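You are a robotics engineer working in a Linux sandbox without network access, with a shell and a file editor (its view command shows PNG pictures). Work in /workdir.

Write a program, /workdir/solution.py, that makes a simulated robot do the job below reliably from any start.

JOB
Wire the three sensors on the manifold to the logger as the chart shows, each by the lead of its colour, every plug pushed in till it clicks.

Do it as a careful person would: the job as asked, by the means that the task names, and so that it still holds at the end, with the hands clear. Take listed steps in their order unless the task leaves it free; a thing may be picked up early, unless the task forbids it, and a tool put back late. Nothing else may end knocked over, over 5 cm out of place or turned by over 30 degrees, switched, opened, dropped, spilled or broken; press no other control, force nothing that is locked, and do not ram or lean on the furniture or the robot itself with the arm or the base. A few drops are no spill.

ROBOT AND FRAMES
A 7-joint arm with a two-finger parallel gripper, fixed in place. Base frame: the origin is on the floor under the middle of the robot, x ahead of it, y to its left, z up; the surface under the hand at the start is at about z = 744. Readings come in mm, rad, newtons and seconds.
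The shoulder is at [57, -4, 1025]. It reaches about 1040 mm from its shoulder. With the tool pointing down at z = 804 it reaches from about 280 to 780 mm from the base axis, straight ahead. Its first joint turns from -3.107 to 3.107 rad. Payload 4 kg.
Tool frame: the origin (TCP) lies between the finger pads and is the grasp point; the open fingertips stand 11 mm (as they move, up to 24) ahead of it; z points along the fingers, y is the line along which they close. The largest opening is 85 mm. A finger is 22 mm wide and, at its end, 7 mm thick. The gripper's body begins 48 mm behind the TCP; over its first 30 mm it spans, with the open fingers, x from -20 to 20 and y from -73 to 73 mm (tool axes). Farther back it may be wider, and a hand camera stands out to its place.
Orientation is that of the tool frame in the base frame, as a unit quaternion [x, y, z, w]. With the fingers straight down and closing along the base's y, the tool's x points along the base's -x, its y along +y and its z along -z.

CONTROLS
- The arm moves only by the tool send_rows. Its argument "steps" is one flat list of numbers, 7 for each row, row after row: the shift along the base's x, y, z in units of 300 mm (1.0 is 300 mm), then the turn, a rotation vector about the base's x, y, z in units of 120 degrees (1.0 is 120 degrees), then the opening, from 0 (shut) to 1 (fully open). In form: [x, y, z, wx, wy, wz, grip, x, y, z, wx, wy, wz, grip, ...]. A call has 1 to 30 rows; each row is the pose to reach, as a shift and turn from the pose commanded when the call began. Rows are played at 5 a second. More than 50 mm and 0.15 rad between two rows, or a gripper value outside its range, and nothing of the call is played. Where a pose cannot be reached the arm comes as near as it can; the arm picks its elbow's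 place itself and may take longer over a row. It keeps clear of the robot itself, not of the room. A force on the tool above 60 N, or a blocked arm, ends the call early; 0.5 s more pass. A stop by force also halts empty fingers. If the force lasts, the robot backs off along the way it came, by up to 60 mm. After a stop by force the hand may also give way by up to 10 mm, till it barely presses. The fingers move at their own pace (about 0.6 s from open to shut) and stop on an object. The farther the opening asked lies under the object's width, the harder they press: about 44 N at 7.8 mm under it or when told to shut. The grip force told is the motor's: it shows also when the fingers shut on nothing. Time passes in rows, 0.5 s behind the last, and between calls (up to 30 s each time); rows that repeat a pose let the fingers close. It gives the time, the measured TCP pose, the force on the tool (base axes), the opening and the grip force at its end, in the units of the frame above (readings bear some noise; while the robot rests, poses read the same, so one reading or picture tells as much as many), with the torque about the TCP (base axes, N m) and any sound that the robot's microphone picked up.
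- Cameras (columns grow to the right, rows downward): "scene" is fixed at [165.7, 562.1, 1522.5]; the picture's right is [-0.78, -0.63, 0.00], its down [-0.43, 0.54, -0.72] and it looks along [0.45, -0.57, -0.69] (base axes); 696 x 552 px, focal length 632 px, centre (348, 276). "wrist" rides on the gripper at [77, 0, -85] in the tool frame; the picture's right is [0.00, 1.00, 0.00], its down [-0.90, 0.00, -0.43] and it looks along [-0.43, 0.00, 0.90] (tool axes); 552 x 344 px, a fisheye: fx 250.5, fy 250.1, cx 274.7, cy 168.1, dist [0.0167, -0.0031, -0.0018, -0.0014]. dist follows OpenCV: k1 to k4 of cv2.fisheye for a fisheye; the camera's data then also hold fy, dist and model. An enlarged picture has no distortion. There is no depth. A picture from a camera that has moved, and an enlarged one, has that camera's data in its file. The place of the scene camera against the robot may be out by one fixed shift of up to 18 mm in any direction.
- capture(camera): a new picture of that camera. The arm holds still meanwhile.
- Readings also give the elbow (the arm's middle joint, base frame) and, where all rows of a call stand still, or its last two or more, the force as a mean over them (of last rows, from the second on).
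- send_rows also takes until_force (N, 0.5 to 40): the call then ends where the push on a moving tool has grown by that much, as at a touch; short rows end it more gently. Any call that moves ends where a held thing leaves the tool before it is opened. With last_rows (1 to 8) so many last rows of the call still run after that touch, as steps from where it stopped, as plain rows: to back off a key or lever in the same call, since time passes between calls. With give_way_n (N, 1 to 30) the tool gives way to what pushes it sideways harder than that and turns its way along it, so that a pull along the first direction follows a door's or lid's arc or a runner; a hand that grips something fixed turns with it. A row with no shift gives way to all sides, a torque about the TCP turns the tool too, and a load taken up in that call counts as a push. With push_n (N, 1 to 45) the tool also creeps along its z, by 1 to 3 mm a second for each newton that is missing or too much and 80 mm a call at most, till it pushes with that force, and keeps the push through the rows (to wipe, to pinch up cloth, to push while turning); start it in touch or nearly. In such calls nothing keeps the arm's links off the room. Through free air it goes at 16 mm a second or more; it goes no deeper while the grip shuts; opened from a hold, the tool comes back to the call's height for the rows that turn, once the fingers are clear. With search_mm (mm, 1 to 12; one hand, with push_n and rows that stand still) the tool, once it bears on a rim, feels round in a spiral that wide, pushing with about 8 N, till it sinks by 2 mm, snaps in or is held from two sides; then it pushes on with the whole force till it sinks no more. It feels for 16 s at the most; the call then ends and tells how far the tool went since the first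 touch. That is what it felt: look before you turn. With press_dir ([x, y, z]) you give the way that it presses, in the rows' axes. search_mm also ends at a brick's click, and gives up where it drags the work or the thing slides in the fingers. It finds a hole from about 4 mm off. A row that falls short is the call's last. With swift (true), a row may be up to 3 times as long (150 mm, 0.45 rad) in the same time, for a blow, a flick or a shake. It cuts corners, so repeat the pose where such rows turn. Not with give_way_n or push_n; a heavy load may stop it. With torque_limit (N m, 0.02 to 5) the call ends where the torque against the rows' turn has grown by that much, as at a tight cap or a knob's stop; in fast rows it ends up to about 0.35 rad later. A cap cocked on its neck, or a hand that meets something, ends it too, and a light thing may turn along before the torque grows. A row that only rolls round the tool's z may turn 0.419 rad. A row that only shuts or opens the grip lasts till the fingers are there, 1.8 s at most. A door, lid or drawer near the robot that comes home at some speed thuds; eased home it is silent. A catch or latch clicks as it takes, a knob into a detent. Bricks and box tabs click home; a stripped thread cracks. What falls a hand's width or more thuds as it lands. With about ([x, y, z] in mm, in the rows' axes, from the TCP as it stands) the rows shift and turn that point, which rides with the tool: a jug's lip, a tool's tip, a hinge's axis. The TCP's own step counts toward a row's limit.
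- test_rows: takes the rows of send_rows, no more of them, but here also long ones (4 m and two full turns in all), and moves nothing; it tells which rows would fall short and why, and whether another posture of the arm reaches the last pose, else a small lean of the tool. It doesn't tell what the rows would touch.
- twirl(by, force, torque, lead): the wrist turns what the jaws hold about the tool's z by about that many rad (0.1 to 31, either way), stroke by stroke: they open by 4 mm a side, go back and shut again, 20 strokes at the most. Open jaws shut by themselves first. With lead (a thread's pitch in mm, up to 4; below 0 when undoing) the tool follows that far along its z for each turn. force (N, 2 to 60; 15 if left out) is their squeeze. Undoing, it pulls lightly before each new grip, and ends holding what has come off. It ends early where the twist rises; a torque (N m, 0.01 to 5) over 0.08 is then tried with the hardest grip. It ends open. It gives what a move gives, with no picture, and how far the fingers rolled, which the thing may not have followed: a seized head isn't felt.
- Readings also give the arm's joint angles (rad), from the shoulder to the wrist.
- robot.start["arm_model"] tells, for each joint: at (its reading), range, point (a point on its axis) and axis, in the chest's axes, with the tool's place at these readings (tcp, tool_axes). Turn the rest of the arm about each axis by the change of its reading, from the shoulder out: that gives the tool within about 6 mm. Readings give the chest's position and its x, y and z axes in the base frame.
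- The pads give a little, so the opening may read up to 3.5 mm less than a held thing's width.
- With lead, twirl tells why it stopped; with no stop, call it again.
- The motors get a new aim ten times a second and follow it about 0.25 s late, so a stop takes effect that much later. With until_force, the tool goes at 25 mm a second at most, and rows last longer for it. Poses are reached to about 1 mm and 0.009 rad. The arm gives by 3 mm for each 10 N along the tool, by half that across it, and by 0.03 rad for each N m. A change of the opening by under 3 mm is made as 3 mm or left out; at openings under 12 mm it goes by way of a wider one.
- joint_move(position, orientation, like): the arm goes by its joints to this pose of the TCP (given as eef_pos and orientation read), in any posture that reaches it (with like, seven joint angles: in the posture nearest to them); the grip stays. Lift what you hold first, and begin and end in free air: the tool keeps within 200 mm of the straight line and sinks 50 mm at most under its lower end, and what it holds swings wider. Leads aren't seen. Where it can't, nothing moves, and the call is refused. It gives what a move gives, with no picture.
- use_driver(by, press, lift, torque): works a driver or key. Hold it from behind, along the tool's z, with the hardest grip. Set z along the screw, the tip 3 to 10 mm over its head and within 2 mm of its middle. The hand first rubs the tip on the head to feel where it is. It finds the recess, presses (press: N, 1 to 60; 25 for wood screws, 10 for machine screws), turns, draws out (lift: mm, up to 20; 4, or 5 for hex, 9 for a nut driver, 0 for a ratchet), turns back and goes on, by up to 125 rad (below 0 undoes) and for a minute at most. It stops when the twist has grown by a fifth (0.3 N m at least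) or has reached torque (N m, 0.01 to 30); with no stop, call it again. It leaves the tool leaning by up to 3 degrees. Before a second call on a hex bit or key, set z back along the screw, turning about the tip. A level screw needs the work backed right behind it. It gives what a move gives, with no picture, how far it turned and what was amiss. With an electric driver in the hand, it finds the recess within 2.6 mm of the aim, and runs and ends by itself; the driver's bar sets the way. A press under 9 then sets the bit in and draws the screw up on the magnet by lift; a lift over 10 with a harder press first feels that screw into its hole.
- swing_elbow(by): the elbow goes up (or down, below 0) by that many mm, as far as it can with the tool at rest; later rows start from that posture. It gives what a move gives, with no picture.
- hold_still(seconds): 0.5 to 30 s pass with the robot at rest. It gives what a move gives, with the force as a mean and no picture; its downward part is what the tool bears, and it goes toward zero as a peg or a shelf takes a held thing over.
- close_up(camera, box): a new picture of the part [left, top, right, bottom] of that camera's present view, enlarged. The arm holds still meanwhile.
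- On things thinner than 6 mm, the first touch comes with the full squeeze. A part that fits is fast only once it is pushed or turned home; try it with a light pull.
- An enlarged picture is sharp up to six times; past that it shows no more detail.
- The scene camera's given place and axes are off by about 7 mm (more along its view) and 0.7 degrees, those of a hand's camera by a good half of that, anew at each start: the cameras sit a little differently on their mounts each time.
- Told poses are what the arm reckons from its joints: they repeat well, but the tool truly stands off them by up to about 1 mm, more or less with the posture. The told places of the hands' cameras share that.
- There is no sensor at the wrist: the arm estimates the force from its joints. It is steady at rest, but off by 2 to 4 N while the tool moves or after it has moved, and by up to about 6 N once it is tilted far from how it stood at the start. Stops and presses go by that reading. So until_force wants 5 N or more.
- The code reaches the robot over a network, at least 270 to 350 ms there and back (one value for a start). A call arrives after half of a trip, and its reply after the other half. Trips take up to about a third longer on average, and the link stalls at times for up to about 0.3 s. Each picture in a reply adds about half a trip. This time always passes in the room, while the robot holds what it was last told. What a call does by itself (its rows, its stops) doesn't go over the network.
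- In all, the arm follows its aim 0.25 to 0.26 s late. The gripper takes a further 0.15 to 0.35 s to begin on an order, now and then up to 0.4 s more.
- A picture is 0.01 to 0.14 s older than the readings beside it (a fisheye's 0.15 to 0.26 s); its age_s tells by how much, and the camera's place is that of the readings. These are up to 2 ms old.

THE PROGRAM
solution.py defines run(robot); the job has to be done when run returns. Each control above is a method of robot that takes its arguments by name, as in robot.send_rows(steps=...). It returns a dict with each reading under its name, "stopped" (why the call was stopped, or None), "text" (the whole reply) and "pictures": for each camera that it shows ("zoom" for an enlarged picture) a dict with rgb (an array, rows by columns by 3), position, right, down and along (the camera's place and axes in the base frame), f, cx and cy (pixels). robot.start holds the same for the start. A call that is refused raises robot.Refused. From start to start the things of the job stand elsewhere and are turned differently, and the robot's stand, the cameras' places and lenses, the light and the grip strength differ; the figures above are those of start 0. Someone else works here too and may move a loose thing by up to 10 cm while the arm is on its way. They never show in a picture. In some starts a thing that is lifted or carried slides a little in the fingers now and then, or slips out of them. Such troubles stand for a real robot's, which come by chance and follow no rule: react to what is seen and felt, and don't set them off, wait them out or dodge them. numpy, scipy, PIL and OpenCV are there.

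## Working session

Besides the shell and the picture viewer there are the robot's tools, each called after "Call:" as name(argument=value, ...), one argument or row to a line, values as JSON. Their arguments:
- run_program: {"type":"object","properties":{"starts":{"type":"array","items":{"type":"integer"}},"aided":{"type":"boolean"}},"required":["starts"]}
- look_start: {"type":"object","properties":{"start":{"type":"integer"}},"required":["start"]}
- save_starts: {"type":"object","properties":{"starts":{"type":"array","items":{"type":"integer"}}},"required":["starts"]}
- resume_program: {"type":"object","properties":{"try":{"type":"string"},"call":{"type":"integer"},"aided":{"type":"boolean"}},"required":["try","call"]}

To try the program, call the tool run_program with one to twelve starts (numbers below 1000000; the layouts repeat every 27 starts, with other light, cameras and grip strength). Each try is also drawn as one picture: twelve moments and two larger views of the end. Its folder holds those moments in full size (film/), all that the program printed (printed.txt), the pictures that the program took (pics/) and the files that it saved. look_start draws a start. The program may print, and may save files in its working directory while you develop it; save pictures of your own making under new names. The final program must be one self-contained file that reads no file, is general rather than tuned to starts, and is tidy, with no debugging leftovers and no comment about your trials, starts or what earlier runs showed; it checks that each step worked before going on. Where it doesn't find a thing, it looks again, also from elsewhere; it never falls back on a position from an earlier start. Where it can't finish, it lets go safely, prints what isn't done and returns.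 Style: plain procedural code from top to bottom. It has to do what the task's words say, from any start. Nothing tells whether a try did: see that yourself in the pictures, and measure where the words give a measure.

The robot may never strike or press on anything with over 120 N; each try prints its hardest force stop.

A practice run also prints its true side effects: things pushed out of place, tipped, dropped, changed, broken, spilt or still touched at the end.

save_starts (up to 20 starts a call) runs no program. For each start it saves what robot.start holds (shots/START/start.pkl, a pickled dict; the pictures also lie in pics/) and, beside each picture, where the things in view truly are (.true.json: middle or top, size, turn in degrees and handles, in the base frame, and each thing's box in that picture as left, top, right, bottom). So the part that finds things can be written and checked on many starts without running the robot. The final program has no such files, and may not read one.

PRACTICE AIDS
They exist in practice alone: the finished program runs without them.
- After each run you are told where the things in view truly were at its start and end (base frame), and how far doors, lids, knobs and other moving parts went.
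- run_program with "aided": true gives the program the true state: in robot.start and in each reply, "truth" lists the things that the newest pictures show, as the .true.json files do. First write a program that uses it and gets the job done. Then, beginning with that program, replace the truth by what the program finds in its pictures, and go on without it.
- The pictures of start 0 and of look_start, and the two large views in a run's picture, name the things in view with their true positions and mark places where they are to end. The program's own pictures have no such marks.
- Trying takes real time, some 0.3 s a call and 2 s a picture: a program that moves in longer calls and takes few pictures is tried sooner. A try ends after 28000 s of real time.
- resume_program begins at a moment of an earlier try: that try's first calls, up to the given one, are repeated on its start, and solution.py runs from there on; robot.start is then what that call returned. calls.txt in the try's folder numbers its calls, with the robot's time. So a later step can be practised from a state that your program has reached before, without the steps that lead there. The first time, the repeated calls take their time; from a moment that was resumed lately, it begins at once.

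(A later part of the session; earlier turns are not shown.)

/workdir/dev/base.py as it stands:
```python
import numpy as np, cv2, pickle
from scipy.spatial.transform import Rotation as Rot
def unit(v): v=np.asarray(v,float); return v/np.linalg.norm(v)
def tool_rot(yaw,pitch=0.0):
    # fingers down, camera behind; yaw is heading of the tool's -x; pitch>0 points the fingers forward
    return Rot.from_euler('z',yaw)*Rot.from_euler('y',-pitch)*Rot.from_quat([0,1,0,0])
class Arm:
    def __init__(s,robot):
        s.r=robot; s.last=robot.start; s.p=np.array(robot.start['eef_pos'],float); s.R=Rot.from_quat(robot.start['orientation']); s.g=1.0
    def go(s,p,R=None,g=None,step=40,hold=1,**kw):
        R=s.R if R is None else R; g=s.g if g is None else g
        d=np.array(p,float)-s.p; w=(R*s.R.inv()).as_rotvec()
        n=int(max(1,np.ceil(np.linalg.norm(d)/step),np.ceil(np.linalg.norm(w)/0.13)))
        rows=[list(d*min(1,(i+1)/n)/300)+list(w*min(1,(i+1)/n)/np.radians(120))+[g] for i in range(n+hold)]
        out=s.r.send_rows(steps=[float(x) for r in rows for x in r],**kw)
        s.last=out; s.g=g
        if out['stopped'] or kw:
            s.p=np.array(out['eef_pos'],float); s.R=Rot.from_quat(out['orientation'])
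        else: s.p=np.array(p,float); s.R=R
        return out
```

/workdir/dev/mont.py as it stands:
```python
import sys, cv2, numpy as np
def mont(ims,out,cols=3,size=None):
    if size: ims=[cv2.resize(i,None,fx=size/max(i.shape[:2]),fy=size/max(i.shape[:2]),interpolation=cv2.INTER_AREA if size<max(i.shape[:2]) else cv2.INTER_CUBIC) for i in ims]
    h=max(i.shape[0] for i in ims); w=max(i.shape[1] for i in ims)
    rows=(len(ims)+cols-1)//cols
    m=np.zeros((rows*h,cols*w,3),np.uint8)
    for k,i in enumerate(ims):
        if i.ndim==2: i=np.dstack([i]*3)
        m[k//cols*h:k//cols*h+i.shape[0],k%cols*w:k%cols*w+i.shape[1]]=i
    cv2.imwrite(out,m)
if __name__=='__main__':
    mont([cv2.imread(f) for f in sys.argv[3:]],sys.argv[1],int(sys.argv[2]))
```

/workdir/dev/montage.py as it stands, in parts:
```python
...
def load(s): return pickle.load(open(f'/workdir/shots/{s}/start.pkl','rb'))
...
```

View /workdir/dev/v.png

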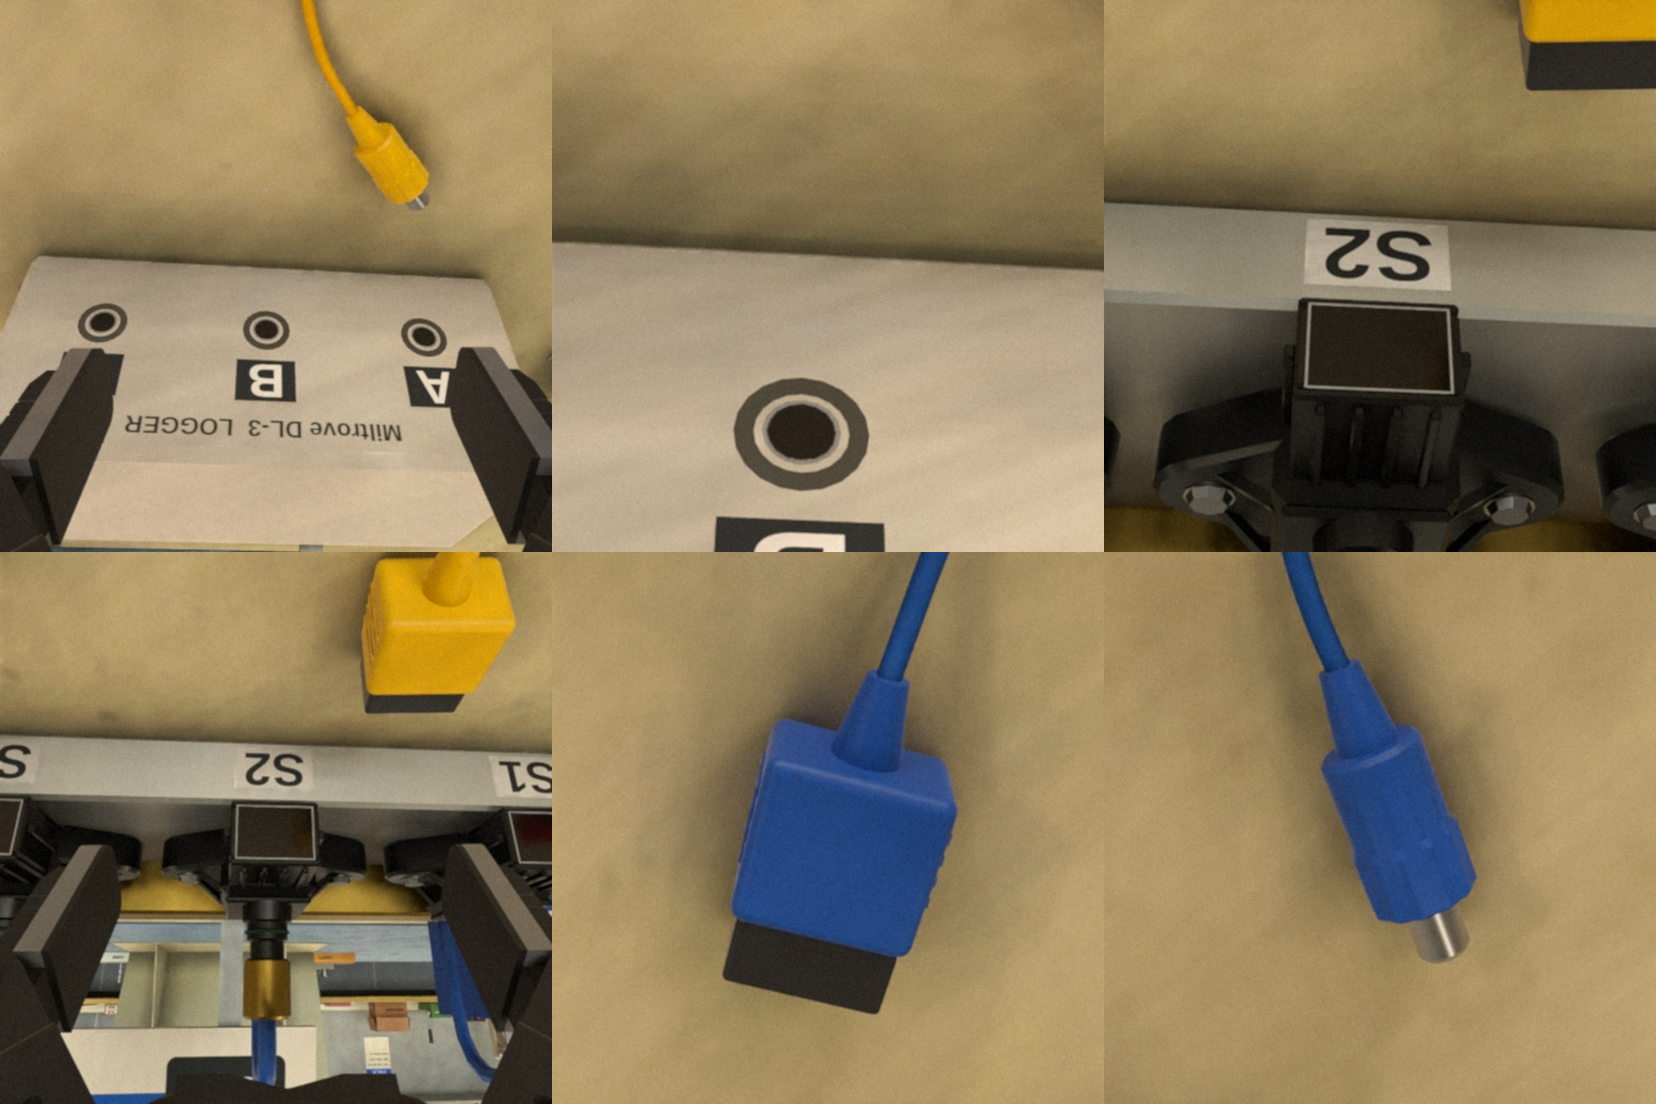

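```bash
cd /workdir; cat >> dev/base.py <<'E'
CAM_AT=np.array([77.,0,-85.]); CAM_TILT=np.arctan2(0.43,0.9024)
def project(pic,P):
    d=np.asarray(P,float)-pic['position']; x,y,z=d@pic['right'],d@pic['down'],d@pic['along']
    if 'dist' in pic:
        r=np.maximum(np.hypot(x,y),1e-9); t=np.arctan2(r,z); k=pic['dist']
        td=t*(1+k[0]*t**2+k[1]*t**4+k[2]*t**6+k[3]*t**8)
        return np.stack([pic['cx']+pic['f']*td*x/r,pic['cy']+pic['fy']*td*y/r],-1)
    return np.stack([pic['cx']+pic['f']*x/z,pic['cy']+pic['f']*y/z],-1)
def view_pose(target,yaw,pitch,dist,up=0.1):
    R=tool_rot(yaw,pitch); a=CAM_TILT-up
    return np.array(target,float)-R.apply(CAM_AT+dist*np.array([-np.sin(a),0,np.cos(a)])),R
def zoom(robot,wide,P,half):
    u,v=project(wide,P); h=half*250/np.linalg.norm(np.array(P)-wide['position'])
    return robot.close_up(camera='wrist',box=[float(max(0,u-h)),float(max(0,v-h)),float(min(551,u+h)),float(min(343,v+h))])['pictures']['zoom']
E
cat dev/base.py > solution.py; cat >> solution.py <<'E'
def run(robot):
    a=Arm(robot)
    M=np.array([582,151,744.])
    p,R=view_pose(M+[100,0,0],0.25,0.26,460); a.go(p,R)
    w=robot.capture(camera='wrist')['pictures']['wrist']
    zoom(robot,w,[665,-84,785],170); zoom(robot,w,[705,275,785],190)
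    a.go([480,120,1150],tool_rot(0.1,0.85)); w=robot.capture(camera='wrist')['pictures']['wrist']
    zoom(robot,w,[900,100,1000],270)
    for T,h in (([665,-84,785],95),([705,275,785],135)):
        for yaw,pitch,d in ((0,0.3,260),(0.5,0.5,220),(-0.5,0.5,220),(0,0.75,200),(0,0.2,170)):
            p,R=view_pose(T,yaw-0.08,pitch,d); o=a.go(p,R); print(p.round(),o['eef_pos'],o['stopped'])
            w=robot.capture(camera='wrist')['pictures']['wrist']
            zoom(robot,w,T,h); zoom(robot,w,T,35)
E
```

```text
(no output)
```

Call:
run_program(
  starts=[0],
)

```text
start 0: the program ran to its end; ended at 46 s after 47 calls; force stops 0; side effects: none; picture: runs/005_start0/film.png
truly, at the start (base frame, mm): red calibration lead middle [435.0, 183.0, 744.0]; red sensor plug middle [652.0, 430.0, 755.0], turned -100.0 degrees; red logger plug middle [467.0, -154.0, 753.0], turned -117.0 degrees; yellow calibration lead middle [512.0, 114.0, 747.0]; yellow sensor plug middle [619.0, 313.0, 755.0], turned -89.0 degrees; yellow logger plug middle [601.0, -38.0, 753.0], turned -52.0 degrees; blue calibration lead middle [495.0, 127.0, 750.0]; blue sensor plug middle [577.0, 198.0, 756.0], turned -105.0 degrees; blue logger plug middle [575.0, 53.0, 753.0], turned -70.0 degrees
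truly, at the end (base frame, mm): red calibration lead middle [435.0, 183.0, 744.0]; red sensor plug middle [652.0, 430.0, 755.0], turned -100.0 degrees; red logger plug middle [467.0, -154.0, 753.0], turned -117.0 degrees; yellow calibration lead middle [512.0, 114.0, 747.0]; yellow sensor plug middle [619.0, 313.0, 755.0], turned -89.0 degrees; yellow logger plug middle [601.0, -38.0, 753.0], turned -52.0 degrees; blue calibration lead middle [495.0, 127.0, 750.0]; blue sensor plug middle [577.0, 198.0, 756.0], turned -105.0 degrees; blue logger plug middle [575.0, 53.0, 753.0], turned -70.0 degrees
[608. -79. 934.] [607.6, -79.1, 933.5] None
[ 614. -107.  893.] [614.0, -106.7, 893.9] None
[618. -53. 893.] [618.0, -53.0, 893.9] None
[602. -79. 867.] [601.5, -79.0, 867.6] None
[669. -84. 862.] [669.5, -84.1, 862.7] None
[648. 280. 934.] [647.8, 279.7, 934.5] None
[654. 252. 893.] [654.1, 251.7, 893.6] None
[658. 306. 893.] [658.2, 305.4, 893.3] None
[642. 280. 867.] [642.0, 280.3, 867.2] None
[709. 275. 862.] [709.7, 274.4, 861.7] None
```

```bash
cd /workdir/runs/005_start0/pics; Z=($(ls *zoom*.png)); W=($(ls *wrist*.png)); echo ${Z[@]}; python3 /workdir/dev/mont.py /workdir/dev/v.png 3 ${Z[0]} ${Z[1]} ${Z[2]} ${Z[5]} ${Z[15]} ${Z[19]}
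```

```text
003_zoom.png 004_zoom.png 008_zoom.png 011_zoom.png 012_zoom.png 016_zoom.png 017_zoom.png 021_zoom.png 022_zoom.png 025_zoom.png 027_zoom.png 030_zoom.png 031_zoom.png 035_zoom.png 036_zoom.png 039_zoom.png 040_zoom.png 044_zoom.png 045_zoom.png 048_zoom.png 049_zoom.png 053_zoom.png 054_zoom.png
```

View /workdir/dev/v.png

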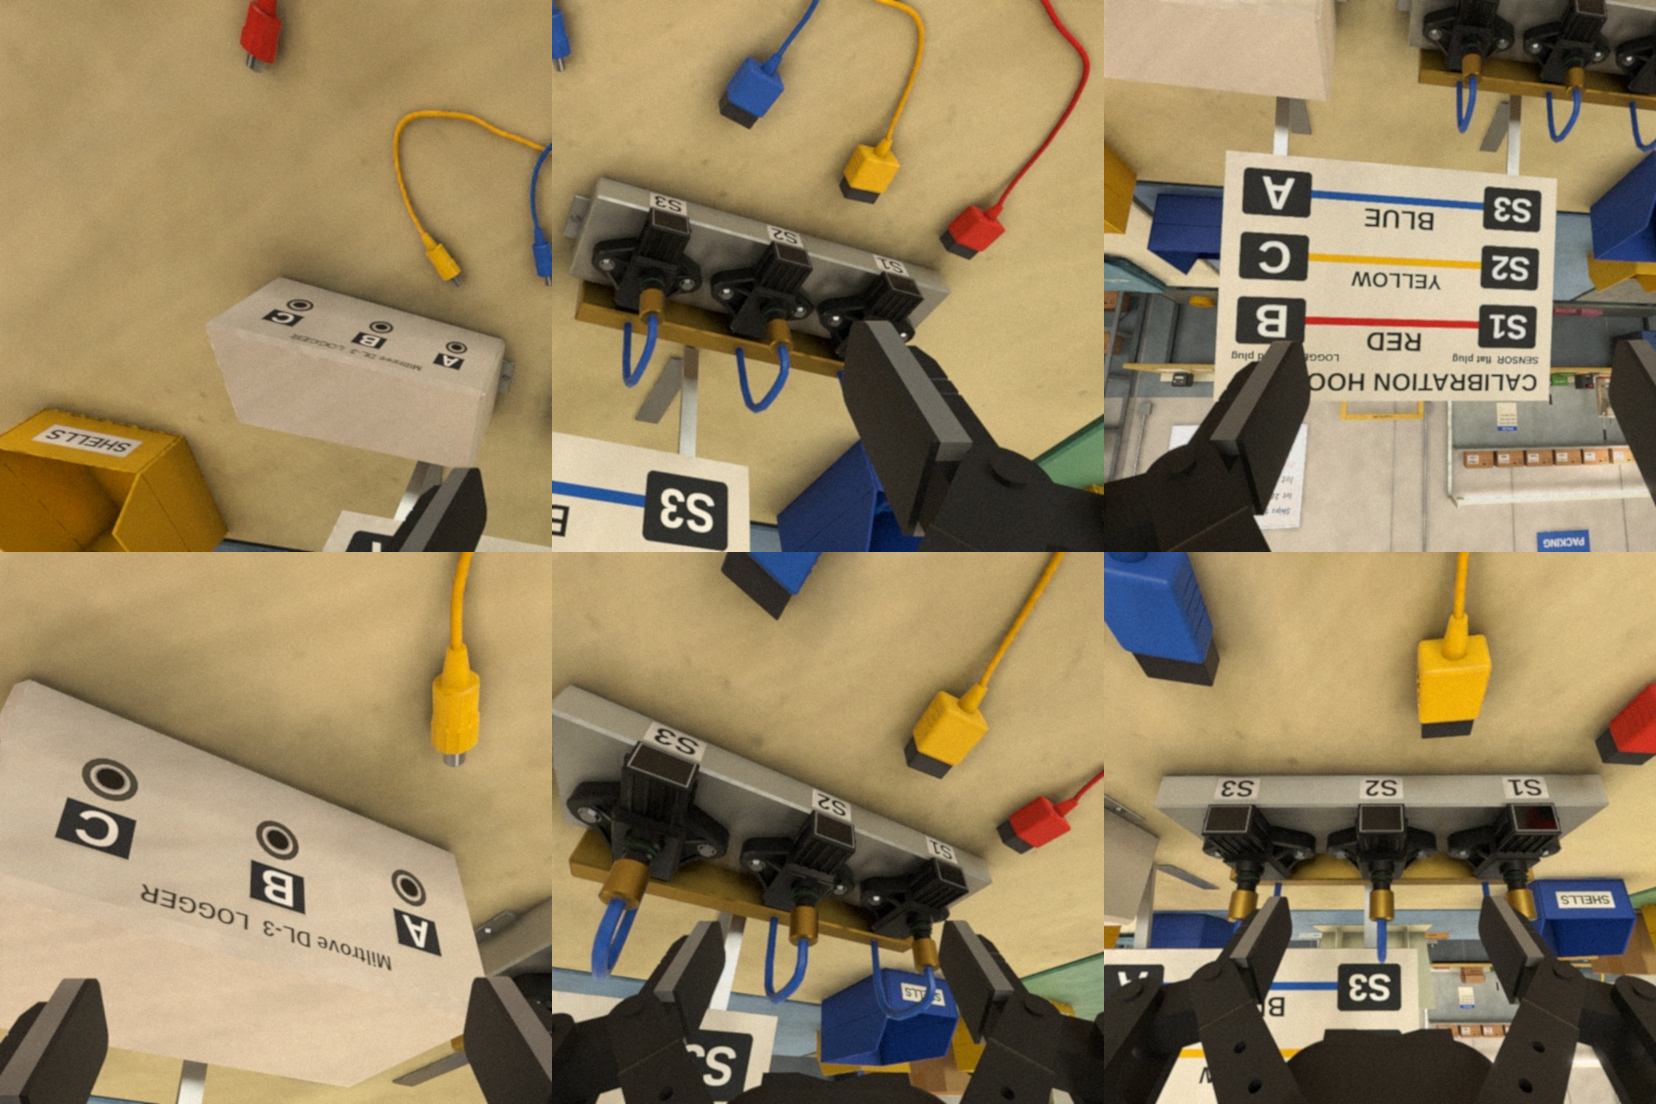

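```bash
cd /workdir; cat > dev/io_.py <<'E'
import json, glob, os, cv2, numpy as np
def loadpic(f):
    p=json.load(open(f[:-4]+'.json')); p={k:(np.array(v) if isinstance(v,list) else v) for k,v in p.items()}
    p['rgb']=cv2.imread(f)[...,::-1].copy(); p['file']=os.path.basename(f); return p
def loadrun(d,kind=''):
    return [loadpic(f) for f in sorted(glob.glob(f'{d}/pics/*{kind}*.png'))]
E
cat > dev/det.py <<'E'
import numpy as np, cv2
from base import *
def rays(pic,uv):
    uv=np.asarray(uv,float)
    x=(uv[...,0]-pic['cx'])/pic['f']; y=(uv[...,1]-pic['cy'])/pic.get('fy',pic['f']); z=np.ones_like(x)
    if 'dist' in pic:
        td=np.maximum(np.hypot(x,y),1e-9); t=td.copy(); k=pic['dist']
        for _ in range(6): t=td/(1+k[0]*t**2+k[1]*t**4+k[2]*t**6+k[3]*t**8)
        x,y,z=x/td*np.sin(t),y/td*np.sin(t),np.cos(t)
    d=x[...,None]*pic['right']+y[...,None]*pic['down']+z[...,None]*pic['along']
    return d/np.linalg.norm(d,axis=-1,keepdims=True)
def on_plane(pic,uv,point,normal):
    d=rays(pic,uv); return pic['position']+d*(((point-pic['position'])@normal)/(d@normal))[...,None]
def grey(pic): return pic['rgb'].astype(np.float32).mean(2)
def find_rings(pic):
    g=cv2.GaussianBlur(grey(pic),(0,0),0.7); out=[]
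    bright=cv2.morphologyEx(g,cv2.MORPH_CLOSE,np.ones((61,61),np.uint8))
    for level in (0.62,0.5,0.72):
        cs,tree=cv2.findContours((g<level*bright).astype(np.uint8),cv2.RETR_TREE,cv2.CHAIN_APPROX_NONE)
        for c,t in zip(cs,tree[0]):
            if t[2]<0 or len(c)<25 or tree[0][t[2]][2]<0: continue
            inner=cs[tree[0][t[2]][2]]
            (u,v),(a,b),_=cv2.fitEllipse(c); A=cv2.contourArea(c); m=cv2.moments(inner)
            if m['m00']<3 or abs(A/(np.pi*a*b/4)-1)>0.035 or not 0.12<m['m00']/A<0.4: continue
            if np.hypot(m['m10']/m['m00']-u,m['m01']/m['m00']-v)>0.1*max(a,b): continue
            if all(np.hypot(u-o[0],v-o[1])>5 for o in out): out.append((u,v,max(a,b)))
    return out
def find_rims(pic):
    g=cv2.GaussianBlur(grey(pic),(0,0),0.7); out=[]
    ridge=np.log((g+10)/(cv2.morphologyEx(g,cv2.MORPH_OPEN,np.ones((11,11),np.uint8))+10))
    for level in (0.5,0.35,0.25,0.18):
        cs,tree=cv2.findContours((ridge>level).astype(np.uint8),cv2.RETR_CCOMP,cv2.CHAIN_APPROX_NONE)
        for c,t in zip(cs,tree[0] if cs else []):
            A=cv2.contourArea(c)
            if t[3]<0 or A<250: continue
            q=cv2.approxPolyDP(cv2.convexHull(c),0.03*cv2.arcLength(c,True),True)
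            if len(q)!=4 or abs(cv2.contourArea(q)/A-1)>0.1: continue
            q=q[:,0].astype(float); mid=np.cross(np.cross([*q[0],1],[*q[2],1]),np.cross([*q[1],1],[*q[3],1])); mid=mid[:2]/mid[2]
            if g[int(mid[1]),int(mid[0])]>70: continue
            if all(np.hypot(*(mid-o[0]))>5 for o in out): out.append((mid,q,level))
    return out
E
cat > dev/t1.py <<'E'
from det import *; from io_ import *
from scipy.optimize import least_squares
Z=loadrun('/workdir/runs/005_start0','zoom')
guess=np.array([[671,-16,785],[665,-84,785],[659,-155,785],[713,384,785],[708,271,785],[695,164,785.]])
obs=[]
for i,p in enumerate(Z):
    r=find_rings(p); q=find_rims(p); print(p['file'],round(p['f']),[np.round(x).tolist() for x in r],[(np.round(x[0]).tolist(),x[2]) for x in q])
    if i<3: continue
    for uv in [x[:2] for x in r]+[x[0] for x in q]:
        d=rays(p,uv); e=np.linalg.norm(np.cross(guess-p['position'],d),axis=1)
        if e.min()<30: obs.append((e.argmin(),p,np.array([(uv[0]-p['cx'])/p['f'],(uv[1]-p['cy'])/p['f'],1])))
def res(x,w):
    P=x[6:].reshape(-1,3); out=[]
    for k,p,d in obs:
        B=np.array([p['right'],p['down'],p['along']]).T
        out.append(np.cross(P[k]-p['position']-B@x[:3],unit(B@Rot.from_rotvec(x[3:6]).apply(d))))
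    return np.r_[np.ravel(out)/0.3,x[:3]/2.5*w,x[3:6]/0.005*w]
for w in (1000,1):
    s=least_squares(res,np.r_[np.zeros(6),guess.ravel()],args=(w,)); print(s.x[:3].round(2),np.degrees(s.x[3:6]).round(2)); P=s.x[6:].reshape(-1,3); print(P.round(1)); print(np.linalg.norm(s.fun[:-6].reshape(-1,3)*0.3,axis=1).round(2))
print(np.sqrt(np.diag(np.linalg.inv(s.jac.T@s.jac)))[:9].round(4))
E
cd dev; python3 t1.py
```

```text
003_zoom.png 404 [] []
004_zoom.png 559 [] []
008_zoom.png 454 [] []
011_zoom.png 670 [[455.0, 288.0, 51.0], [279.0, 288.0, 50.0], [103.0, 288.0, 51.0]] []
012_zoom.png 2002 [[284.0, 277.0, 152.0]] []
016_zoom.png 541 [[408.0, 336.0, 42.0], [277.0, 288.0, 47.0], [109.0, 227.0, 57.0]] []
017_zoom.png 1686 [[278.0, 269.0, 151.0]] []
021_zoom.png 542 [[151.0, 340.0, 42.0], [282.0, 291.0, 47.0], [448.0, 230.0, 57.0]] []
022_zoom.png 1686 [[292.0, 280.0, 150.0]] []
025_zoom.png 476 [[439.0, 292.0, 46.0], [279.0, 292.0, 44.0], [119.0, 292.0, 46.0]] []
027_zoom.png 1525 [[285.0, 276.0, 148.0]] []
030_zoom.png 371 [[424.0, 296.0, 44.0], [277.0, 296.0, 41.0], [131.0, 297.0, 43.0]] []
031_zoom.png 1282 [[282.0, 278.0, 147.0]] []
035_zoom.png 416 [] []
036_zoom.png 2002 [] [([280.0, 212.0], 0.35)]
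039_zoom.png 324 [] []
040_zoom.png 1686 [] [([311.0, 222.0], 0.5)]
044_zoom.png 324 [] []
045_zoom.png 1684 [] [([247.0, 229.0], 0.5)]
048_zoom.png 283 [] []
049_zoom.png 1525 [] [([279.0, 236.0], 0.5)]
053_zoom.png 211 [] []
054_zoom.png 1279 [] []
[-0.  0.  0.] [-0. -0. -0.]
[[ 671.6  -15.4  782.7]
 [ 666.5  -83.2  782.7]
 [ 661.5 -151.3  782.4]
 [-178.3 7111.2  280.3]
 [ 696.   276.   782.9]
 [ 695.   164.   785. ]]
[0.44 0.24 0.45 0.08 0.84 1.04 1.03 0.92 1.1  1.09 1.16 1.22 0.42 0.38
 0.74 0.57 0.62 0.52 0.57 0.49 0.2  1.01 0.62 0.55]
[-2.65  3.15 -4.01] [ 0.04 -0.01 -0.02]
[[  672.6   -17.1   785.2]
 [  667.1   -85.9   785.6]
 [  661.7  -154.8   785.6]
 [11628.1  6453.4   486. ]
 [  696.1   273.3   785.9]
 [  695.    164.    785. ]]
[0.14 0.08 0.2  0.13 0.07 0.23 0.16 0.1  0.11 0.07 0.14 0.09 0.15 0.07
 0.19 0.31 0.36 0.11 0.26 0.04 0.23 0.18 0.37 0.24]Traceback (most recent call last):
  File "/workdir/dev/t1.py", line 20, in <module>
    print(np.sqrt(np.diag(np.linalg.inv(s.jac.T@s.jac)))[:9].round(4))
                          ~~~~~~~~~~~~~^^^^^^^^^^^^^^^
    ainv = _umath_linalg.inv(a, signature=signature)
    raise LinAlgError("Singular matrix")
numpy.linalg.LinAlgError: Singular matrix
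```

```bash
cd /workdir/dev; cat >> det.py <<'E'
def corrected(p,x):
    B=np.array([p['right'],p['down'],p['along']]).T; q=dict(p); q['position']=p['position']+B@np.array(x[:3])
    q['right'],q['down'],q['along']=(B@Rot.from_rotvec(x[3:6]).as_matrix()).T; return q
def rectify(pic,centre,ex,ey,w,h,res):
    xs=np.arange(-w,w+res/2,res); ys=np.arange(-h,h+res/2,res)
    uv=project(pic,np.array(centre)+xs[None,:,None]*np.array(ex)+ys[:,None,None]*np.array(ey)).astype(np.float32)
    return cv2.remap(pic['rgb'],uv[...,0],uv[...,1],cv2.INTER_LINEAR)
E
cat > t2.py <<'E'
from det import *; from io_ import *; from mont import mont
X=[-2.65,3.15,-4.01,0,0,0]
ims=[]
def grid(im,w,h,res):
    im=np.ascontiguousarray(im[...,::-1])
    for x in range(-w,w+1,5):
        for y in range(-h,h+1,5): cv2.circle(im,(int(round((x+w)/res)),int(round((y+h)/res))),2 if x==0 or y==0 else 1,(255,255,255) if x%10 or y%10 else (0,0,255),-1)
    return im
for f,c,a in (('004_start0/pics/017_zoom',[577,198,767],-15),('004_start0/pics/020_zoom',[575,53,753],20)):
    p=corrected(loadpic(f'/workdir/runs/{f}.png'),X); a=np.radians(a)
    ims.append(grid(rectify(p,c,[-np.sin(a),np.cos(a),0],[np.cos(a),np.sin(a),0],25,35,0.1),25,35,0.1))
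p=corrected(loadpic('/workdir/runs/005_start0/pics/049_zoom.png'),X); a=np.radians(-4.5)
ims.append(grid(rectify(p,[696.1,273.3,785.9],[np.sin(a),-np.cos(a),0],[0,0,-1],25,35,0.1),25,35,0.1))
mont(ims,'v.png',3)
E
python3 t2.py
```

```text
(no output)
```

View /workdir/dev/v.png

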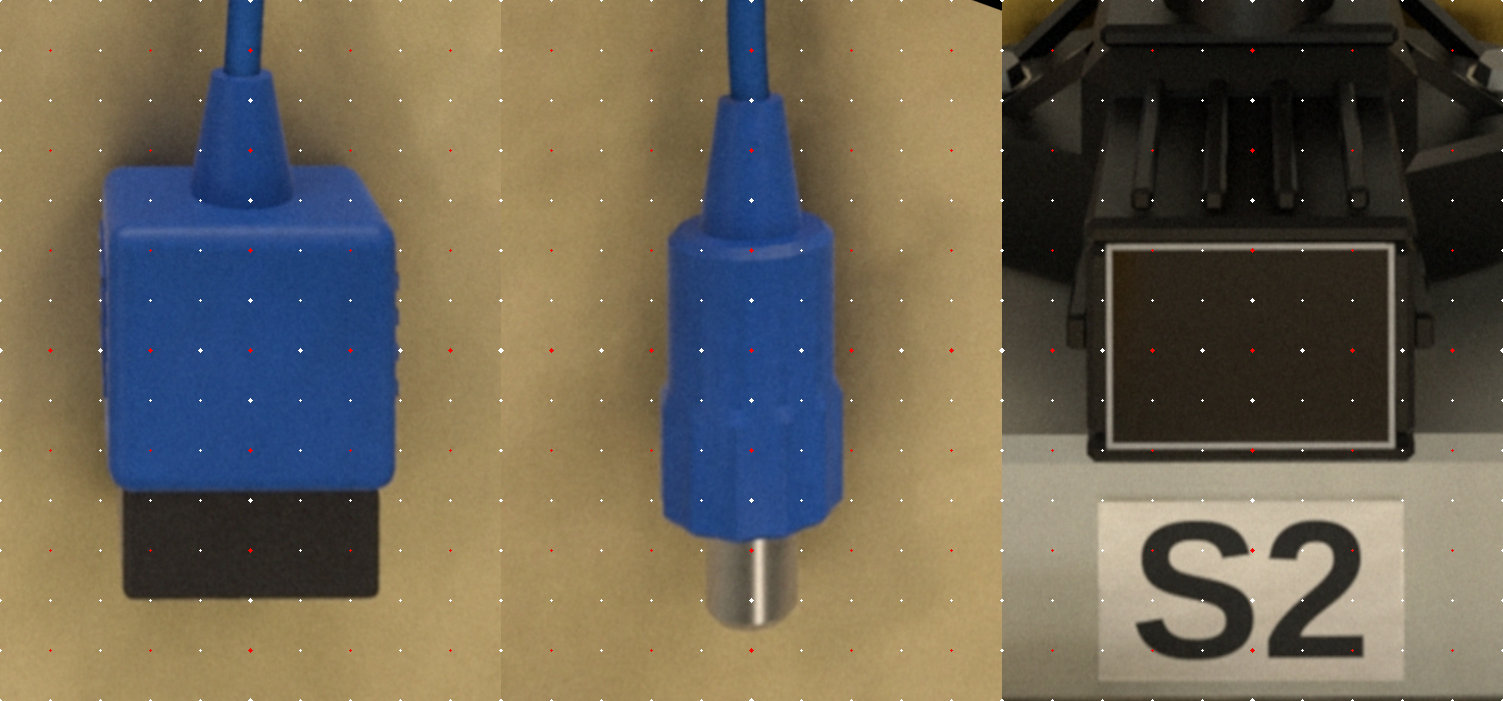

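```bash
cd /workdir; cat dev/base.py > solution.py; cat >> solution.py <<'E'
def brief(n,o):
    extra=[l for l in o['text'].split('\n') if not l.startswith(('time_s','eef_pos','orient','force:','moment','opening','finger_force','joint','elbow','chest'))]
    print(n,o['time_s'],o['eef_pos'],'F',o['force'],'M',o['moment'],o['opening'],o['finger_force'],o['stopped'],extra,[k for k in o if k not in ('stopped','text','time_s','eef_pos','orientation','force','moment','opening','finger_force','joint angles','elbow','chest position','chest axes','pictures','truth') and not k.startswith('joints')])
def run(robot):
    a=Arm(robot)
    def truth(name,box=[215,170,335,290]):
        o=robot.close_up(camera='wrist',box=box)
        t=o['truth']; t=t['things'] if isinstance(t,dict) else t
        for x in t:
            if x['name']==name: print('  T',x['centre'],x['yaw'],x['tilt'],x['foot_top_z']); return x
    for name,c,h,S,pitch,e,w,tip in (('yellow sensor plug',[619,313,755],1,[696.1,273.3,785.9],0.35,5,30,26.5),('blue logger plug',[575,53,753],20,[672.6,-17.1,785.2],0.2,5.5,18,26)):
        h=np.radians(h); R=tool_rot(h,pitch); z=R.apply([0,0,1]); c=np.array(c,float)
        d=np.array([np.cos(h),np.sin(h),0])
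        p=c+d*0.0-z*(24-e)
        a.go(p+[0,0,90],R,(w+24)/85); brief('down',a.go(p,step=20)); truth(name)
        brief('shut',a.go(p,g=0,hold=0)); truth(name)
        brief('lift',a.go(p+[0,0,40],step=15)); truth(name)
        H=np.radians(-4.5); D=np.array([np.cos(H),np.sin(H),0]); R2=tool_rot(H,pitch)
        rel=R.inv().apply(c+d*tip-p)
        at=lambda s: np.array(S)+D*s-R2.apply(rel)
        brief('pre',a.go(at(-35),R2,step=20)); truth(name)
        brief('near',a.go(at(-4),step=15)); truth(name); print('face at',at(0).round(1))
        brief('touch',a.go(at(18),step=2,until_force=6)); truth(name)
        for f in (12,25,40):
            o=robot.send_rows(steps=[0,0,0,0,0,0,0]*6,push_n=f,press_dir=D.tolist()); brief(f'push{f}',o); truth(name)
            if 'click' in o['text']: break
        a.p=np.array(o['eef_pos']); 
        robot.close_up(camera='scene',box=[130,320,230,420] if w==30 else [290,230,390,330])
        brief('open',a.go(a.p,g=(w+14)/85,hold=0)); truth(name)
        brief('up',a.go(a.p+[-10,0,80],step=20)); truth(name,[175,60,375,260])
E
```

```text
(no output)
```

Call:
run_program(
  starts=[0],
  aided=true,
)

```text
start 0: the program ran to its end; ended at 59 s after 48 calls; force stops 0; side effects: none; picture: runs/006_start0/film.png
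truly, at the start (base frame, mm): red calibration lead middle [435.0, 183.0, 744.0]; red sensor plug middle [652.0, 430.0, 755.0], turned -100.0 degrees; red logger plug middle [467.0, -154.0, 753.0], turned -117.0 degrees; yellow calibration lead middle [512.0, 114.0, 747.0]; yellow sensor plug middle [619.0, 313.0, 755.0], turned -89.0 degrees; yellow logger plug middle [601.0, -38.0, 753.0], turned -52.0 degrees; blue calibration lead middle [495.0, 127.0, 750.0]; blue sensor plug middle [577.0, 198.0, 756.0], turned -105.0 degrees; blue logger plug middle [575.0, 53.0, 753.0], turned -70.0 degrees
truly, at the end (base frame, mm): red calibration lead middle [435.0, 183.0, 744.0]; red sensor plug middle [652.0, 430.0, 755.0], turned -100.0 degrees; red logger plug middle [467.0, -154.0, 753.0], turned -117.0 degrees; yellow calibration lead middle [532.0, 109.0, 752.0]; yellow sensor plug middle [682.0, 274.0, 785.0], turned -95.0 degrees; yellow logger plug middle [602.0, -38.0, 753.0], turned -55.0 degrees; blue calibration lead middle [551.0, 93.0, 747.0]; blue sensor plug middle [609.0, 191.0, 755.0], turned -93.0 degrees; blue logger plug middle [643.0, -16.0, 753.0], turned -96.0 degrees
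 796.0]
up 29.7 [687.3, 273.5, 883.6] F [0.8, 0.5, 0.4] M [-0.01, -0.03, -0.01] 44.8 0.2 None [] []
  T [682.0, 274.0, 785.0] -95.0 90 [774.0, 796.0]
down 34.6 [592.8, 49.4, 772.6] F [0.5, 0.3, 2.3] M [-0.07, 0.22, 0.04] 41.6 0.0 None [] []
  T [574.0, 53.0, 753.0] -70.0 89 [744.0, 763.0]
shut 37.3 [592.8, 49.3, 772.9] F [0.5, 0.4, 2.5] M [-0.1, 0.23, 0.03] 18.0 43.9 None ['mean force: [0.6, 0.4, 2.4]'] ['mean force']
  T [575.0, 44.0, 753.0] -77.0 90 [743.0, 763.0]
lift 39.4 [593.2, 49.5, 813.3] F [1.8, 1.5, 0.2] M [-0.2, 0.15, -0.06] 18.0 43.7 None [] []
  T [575.0, 44.0, 794.0] -77.0 90 [784.0, 803.0]
pre 41.8 [630.1, -14.6, 805.1] F [1.1, -0.5, 0.3] M [0.05, 0.2, 0.09] 18.0 43.9 None [] []
  T [612.0, -12.0, 785.0] -101.0 90 [776.0, 795.0]
near 43.9 [656.9, -16.8, 805.2] F [-6.5, 1.1, 3.5] M [-0.18, 0.19, -0.01] 18.0 43.4 None [] []
  T [639.0, -14.0, 786.0] -101.0 89 [776.0, 796.0]
face at [643.  -14.8 803.3]
touch 45.9 [656.8, -16.6, 805.1] F [0.1, 1.0, 0.7] M [-0.05, 0.19, 0.03] 18.0 44.0 stopped in row 3: the force on the tool changed by as much as was asked; the commanded pose now lies on the row's line, as far along as the tool got ["stopped in row 3: the force on the tool changed by as much as was asked; the commanded pose now lies on the row's line, as far along as the tool got"] ['stopped in row 3']
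  T [639.0, -14.0, 785.0] -101.0 89 [776.0, 795.0]
push12 48.4 [657.0, -16.7, 805.3] F [-12.6, 1.7, 6.0] M [-0.25, 0.28, -0.03] 18.0 43.5 None ['mean force: [-11.5, 1.85, 5.19]'] ['mean force']
  T [639.0, -14.0, 786.0] -101.0 89 [776.0, 796.0]
push25 50.9 [657.4, -16.7, 805.5] F [-25.2, 2.5, 9.5] M [-0.28, 0.46, -0.02] 18.0 42.9 None ['mean force: [-23.66, 2.29, 8.98]'] ['mean force']
  T [639.0, -14.0, 786.0] -101.0 88 [776.0, 797.0]
push40 53.4 [658.0, -16.6, 805.6] F [-36.7, 6.7, 13.7] M [-0.15, 0.72, -0.14] 18.0 43.6 None ['mean force: [-35.15, 4.95, 13.09]'] ['mean force']
  T [639.0, -14.0, 787.0] -101.0 86 [776.0, 798.0]
open 56.2 [658.2, -18.4, 803.6] F [-35.9, 4.5, 11.0] M [-0.17, 0.57, -0.04] 30.8 2.1 None ['mean force: [-36.07, 4.96, 11.59]'] ['mean force']
  T [643.0, -16.0, 753.0] -96.0 90 [744.0, 762.0]
up 58.5 [658.4, -15.4, 838.2] F [1.4, 0.5, 1.1] M [-0.11, 0.2, -0.01] 32.0 0.2 stopped in row 4: the held thing left the tool; the commanded pose is now the measured one ['stopped in row 4: the held thing left the tool; the commanded pose is now the measured one'] ['stopped in row 4']
  T [643.0, -16.0, 753.0] -96.0 90 [744.0, 762.0]
```

```bash
cd /workdir; head -24 runs/006_start0/printed.txt | cut -c1-420; cd runs/006_start0/pics; Z=($(ls *zoom*.png)); echo ${#Z[@]}; python3 /workdir/dev/mont.py /workdir/dev/v.png 3 ${Z[2]} ${Z[3]} ${Z[5]} ${Z[9]} ${Z[11]} ${Z[15]}
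```

```text
down 5.0 [612.3, 313.3, 772.9] F [0.0, -0.3, 0.3] M [0.11, -0.05, 0.02] 54.5 0.1 None [] []
  T [619.0, 313.0, 755.0] -89.0 90 [744.0, 767.0]
shut 7.7 [612.6, 313.0, 772.8] F [-0.8, 0.3, 0.3] M [-0.01, -0.17, -0.03] 30.0 43.7 None ['mean force: [-0.77, 0.32, 0.24]'] ['mean force']
  T [619.0, 312.0, 755.0] -89.0 90 [744.0, 767.0]
lift 9.8 [612.4, 312.9, 813.2] F [0.9, -0.1, -0.3] M [-0.02, 0.08, 0.05] 30.0 44.3 None [] []
  T [619.0, 313.0, 795.0] -89.0 90 [784.0, 807.0]
pre 11.7 [628.3, 278.5, 803.3] F [1.2, 2.5, -1.0] M [-0.38, 0.17, 0.0] 30.0 43.8 None [] []
  T [635.0, 278.0, 786.0] -94.0 90 [775.0, 797.0]
near 13.9 [659.4, 275.7, 803.6] F [0.9, 1.2, 1.2] M [-0.18, 0.01, 0.02] 30.0 43.7 None [] []
  T [666.0, 275.0, 786.0] -94.0 90 [775.0, 798.0]
face at [663.2 275.9 803.7]
touch 16.3 [665.7, 275.8, 802.3] F [1.2, 2.2, -4.0] M [-0.16, 0.09, 0.03] 30.0 44.3 stopped in row 5: the force on the tool changed by as much as was asked; the commanded pose now lies on the row's line, as far along as the tool got ["stopped in row 5: the force on the tool changed by as much as was asked; the commanded pose now lies on the row's line, as far along as the tool got"] ['stopped in row 5']
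  T [672.0, 275.0, 785.0] -94.0 90 [774.0, 796.0]
push12 18.9 [670.7, 275.7, 802.6] F [-11.1, -1.6, -0.1] M [-0.17, -0.14, -0.03] 30.0 43.7 None ['mean force: [-9.39, -0.93, -0.49]'] ['mean force']
  T [677.0, 274.0, 785.0] -94.0 89 [774.0, 797.0]
push25 21.4 [675.5, 275.6, 802.7] F [-25.0, -4.3, 3.9] M [-0.15, -0.01, -0.22] 30.0 44.0 None ['mean force: [-21.04, -3.54, 2.77]', 'heard: snap'] ['mean force', 'heard']
  T [682.0, 274.0, 785.0] -95.0 89 [773.0, 797.0]
push40 23.9 [676.1, 275.5, 802.0] F [-39.7, -7.2, 6.9] M [-0.13, 0.27, -0.3] 30.0 44.1 None ['mean force: [-38.15, -6.94, 6.85]'] ['mean force']
  T [682.0, 274.0, 785.0] -95.0 90 [773.0, 796.0]
open 27.1 [676.3, 275.4, 802.3] F [-0.1, 0.8, -0.2] M [-0.07, -0.09, 0.08] 44.8 0.1 None ['mean force: [-0.44, 0.43, -0.43]'] ['mean force']
  T [682.0, 274.0, 785.0] -95.0 90 [774.0, 796.0]
up 29.7 [687.3, 273.5, 883.6] F [0.8, 0.5, 0.4] M [-0.01, -0.03, -0.01] 44.8 0.2 None [] []
  T [682.0, 274.0, 785.0] -95.0 90 [774.0, 796.0]
down 34.6 [592.8, 49.4, 772.6] F [0.5, 0.3, 2.3] M [-0.07, 0.22, 0.04] 41.6 0.0 None [] []
24
```

View /workdir/dev/v.png

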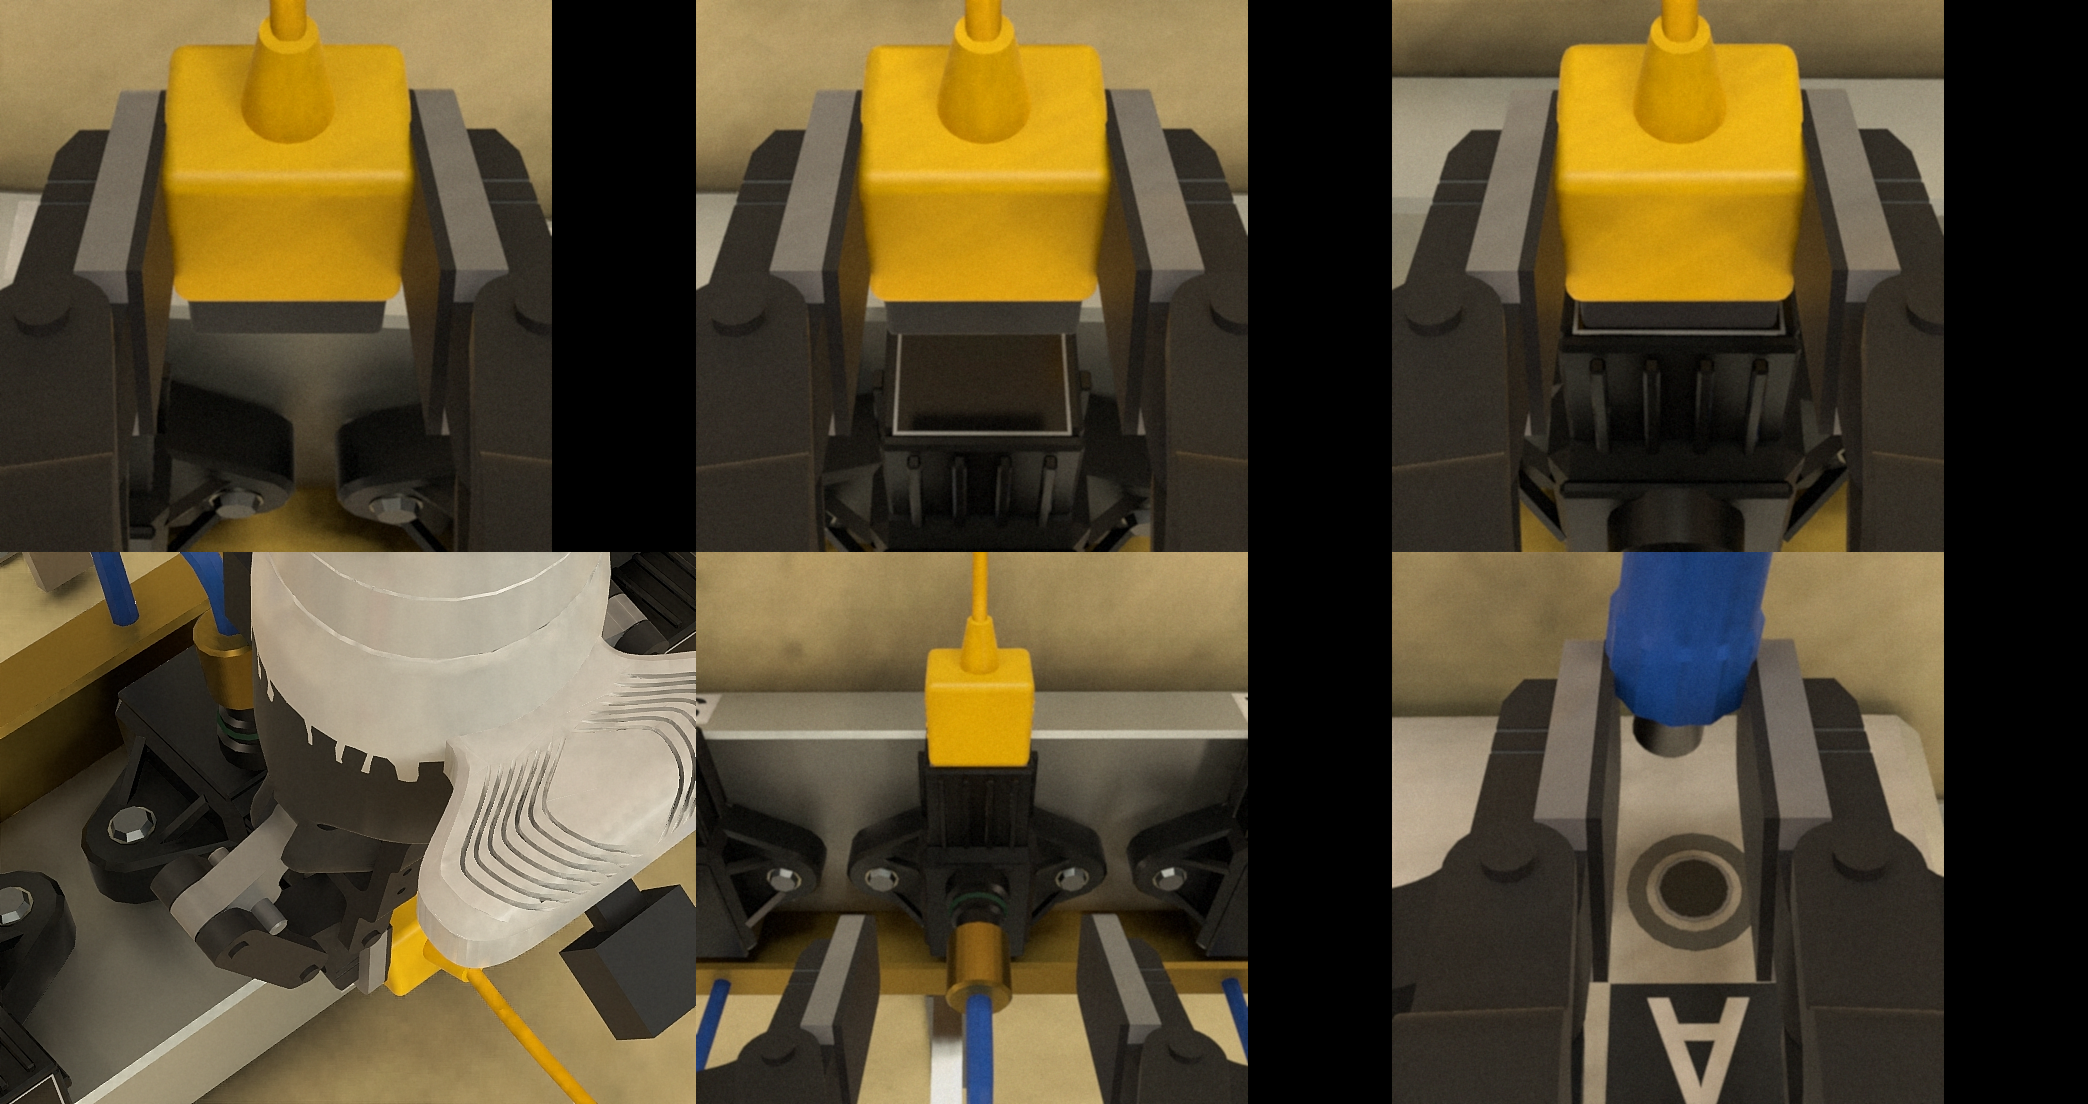

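```bash
cd /workdir; cat dev/base.py > solution.py; cat >> solution.py <<'E'
def brief(n,o):
    print(n,o['time_s'],o['eef_pos'],'F',o['force'],o['opening'],(o['stopped'] or '')[:200],o.get('heard',''),[l for l in o['text'].split('\n') if not l.startswith(('time_s','eef_pos','orient','force:','moment','opening','finger_force','joint','elbow','chest','mean f','heard','stopped'))])
def run(robot):
    a=Arm(robot)
    def sync(o): a.p=np.array(o['eef_pos']); a.R=Rot.from_quat(o['orientation']); return o
    def truth(name,box=[215,150,335,270]):
        o=robot.close_up(camera='wrist',box=box)
        t=o['truth']; t=t['things'] if isinstance(t,dict) else t
        for x in t:
            if x['name']==name: print('  T',x['centre'],x['yaw'],x['tilt']); return x
    for name,c,h,S,pitch,e,w,tip,offs in (('blue logger plug',[575,53,753],20,[672.6,-17.1,785.2],0.2,5.5,18,26,[(0,0),(1,0),(2,0),(3,0),(0,1),(0,2),(0,-1),(0,-2),(0,-3),(3,2)]),('yellow sensor plug',[619,313,755],1,[696.1,273.3,785.9],0.35,5,30,26.5,[(0,-1),(1,-1),(2,-1),(3,-1),(0,1),(0,2),(0,-2),(0,-3),(0,-4),(3,2)])):
        h=np.radians(h); R=tool_rot(h,pitch); z=R.apply([0,0,1]); c=np.array(c,float)
        d=np.array([np.cos(h),np.sin(h),0])
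        p=c+d*0.0-z*(24-e)
        sync(a.go(p+[0,0,90],R,(w+24)/85)); brief('down',sync(a.go(p,R,step=20))); truth(name)
        brief('shut',a.go(a.p,g=0,hold=0)); truth(name)
        sync(a.go(p+[0,0,40],R,step=15))
        H=np.radians(-4.5); D=np.array([np.cos(H),np.sin(H),0]); R2=tool_rot(H,pitch); L=np.cross([0,0,1],D)
        rel=R.inv().apply(c+d*tip-p)
        at=lambda s: np.array(S)+D*s-R2.apply(rel)
        brief('pre',sync(a.go(at(-35),R2,step=20))); truth(name); print('face at',at(0).round(1))
        for oy,oz in offs:
            off=L*oy+[0,0,oz]
            sync(a.go(at(-6)+off,R2,step=15)); sync(a.go(at(-4)+off,R2,step=15))
            o=sync(a.go(at(4)+off,R2,step=1,until_force=7)); r=a.p-at(0)
            print('try',oy,oz,'->',round(r@D,1),round(r@L,1),round(r[2],1),o['force'],bool(o['stopped']))
        truth(name)
        o=sync(robot.send_rows(steps=[0,0,0,0,0,0,0]*6,push_n=30,search_mm=5,press_dir=D.tolist())); brief('search',o); truth(name)
        if 'heard' not in o: o=sync(robot.send_rows(steps=[0,0,0,0,0,0,0]*8,push_n=40,press_dir=D.tolist())); brief('push',o); truth(name)
        o=sync(robot.send_rows(steps=[0,0,0,0,0,0,0]*6,push_n=1,press_dir=D.tolist())); brief('relax',o)
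        brief('open',sync(a.go(a.p,g=(w+14)/85,hold=0)))
        print((a.p+[-10,0,80]).round(1)); brief('up',sync(a.go(a.p+[-10,0,80],step=20))); truth(name,[175,60,375,260])
E
```

```text
(no output)
```

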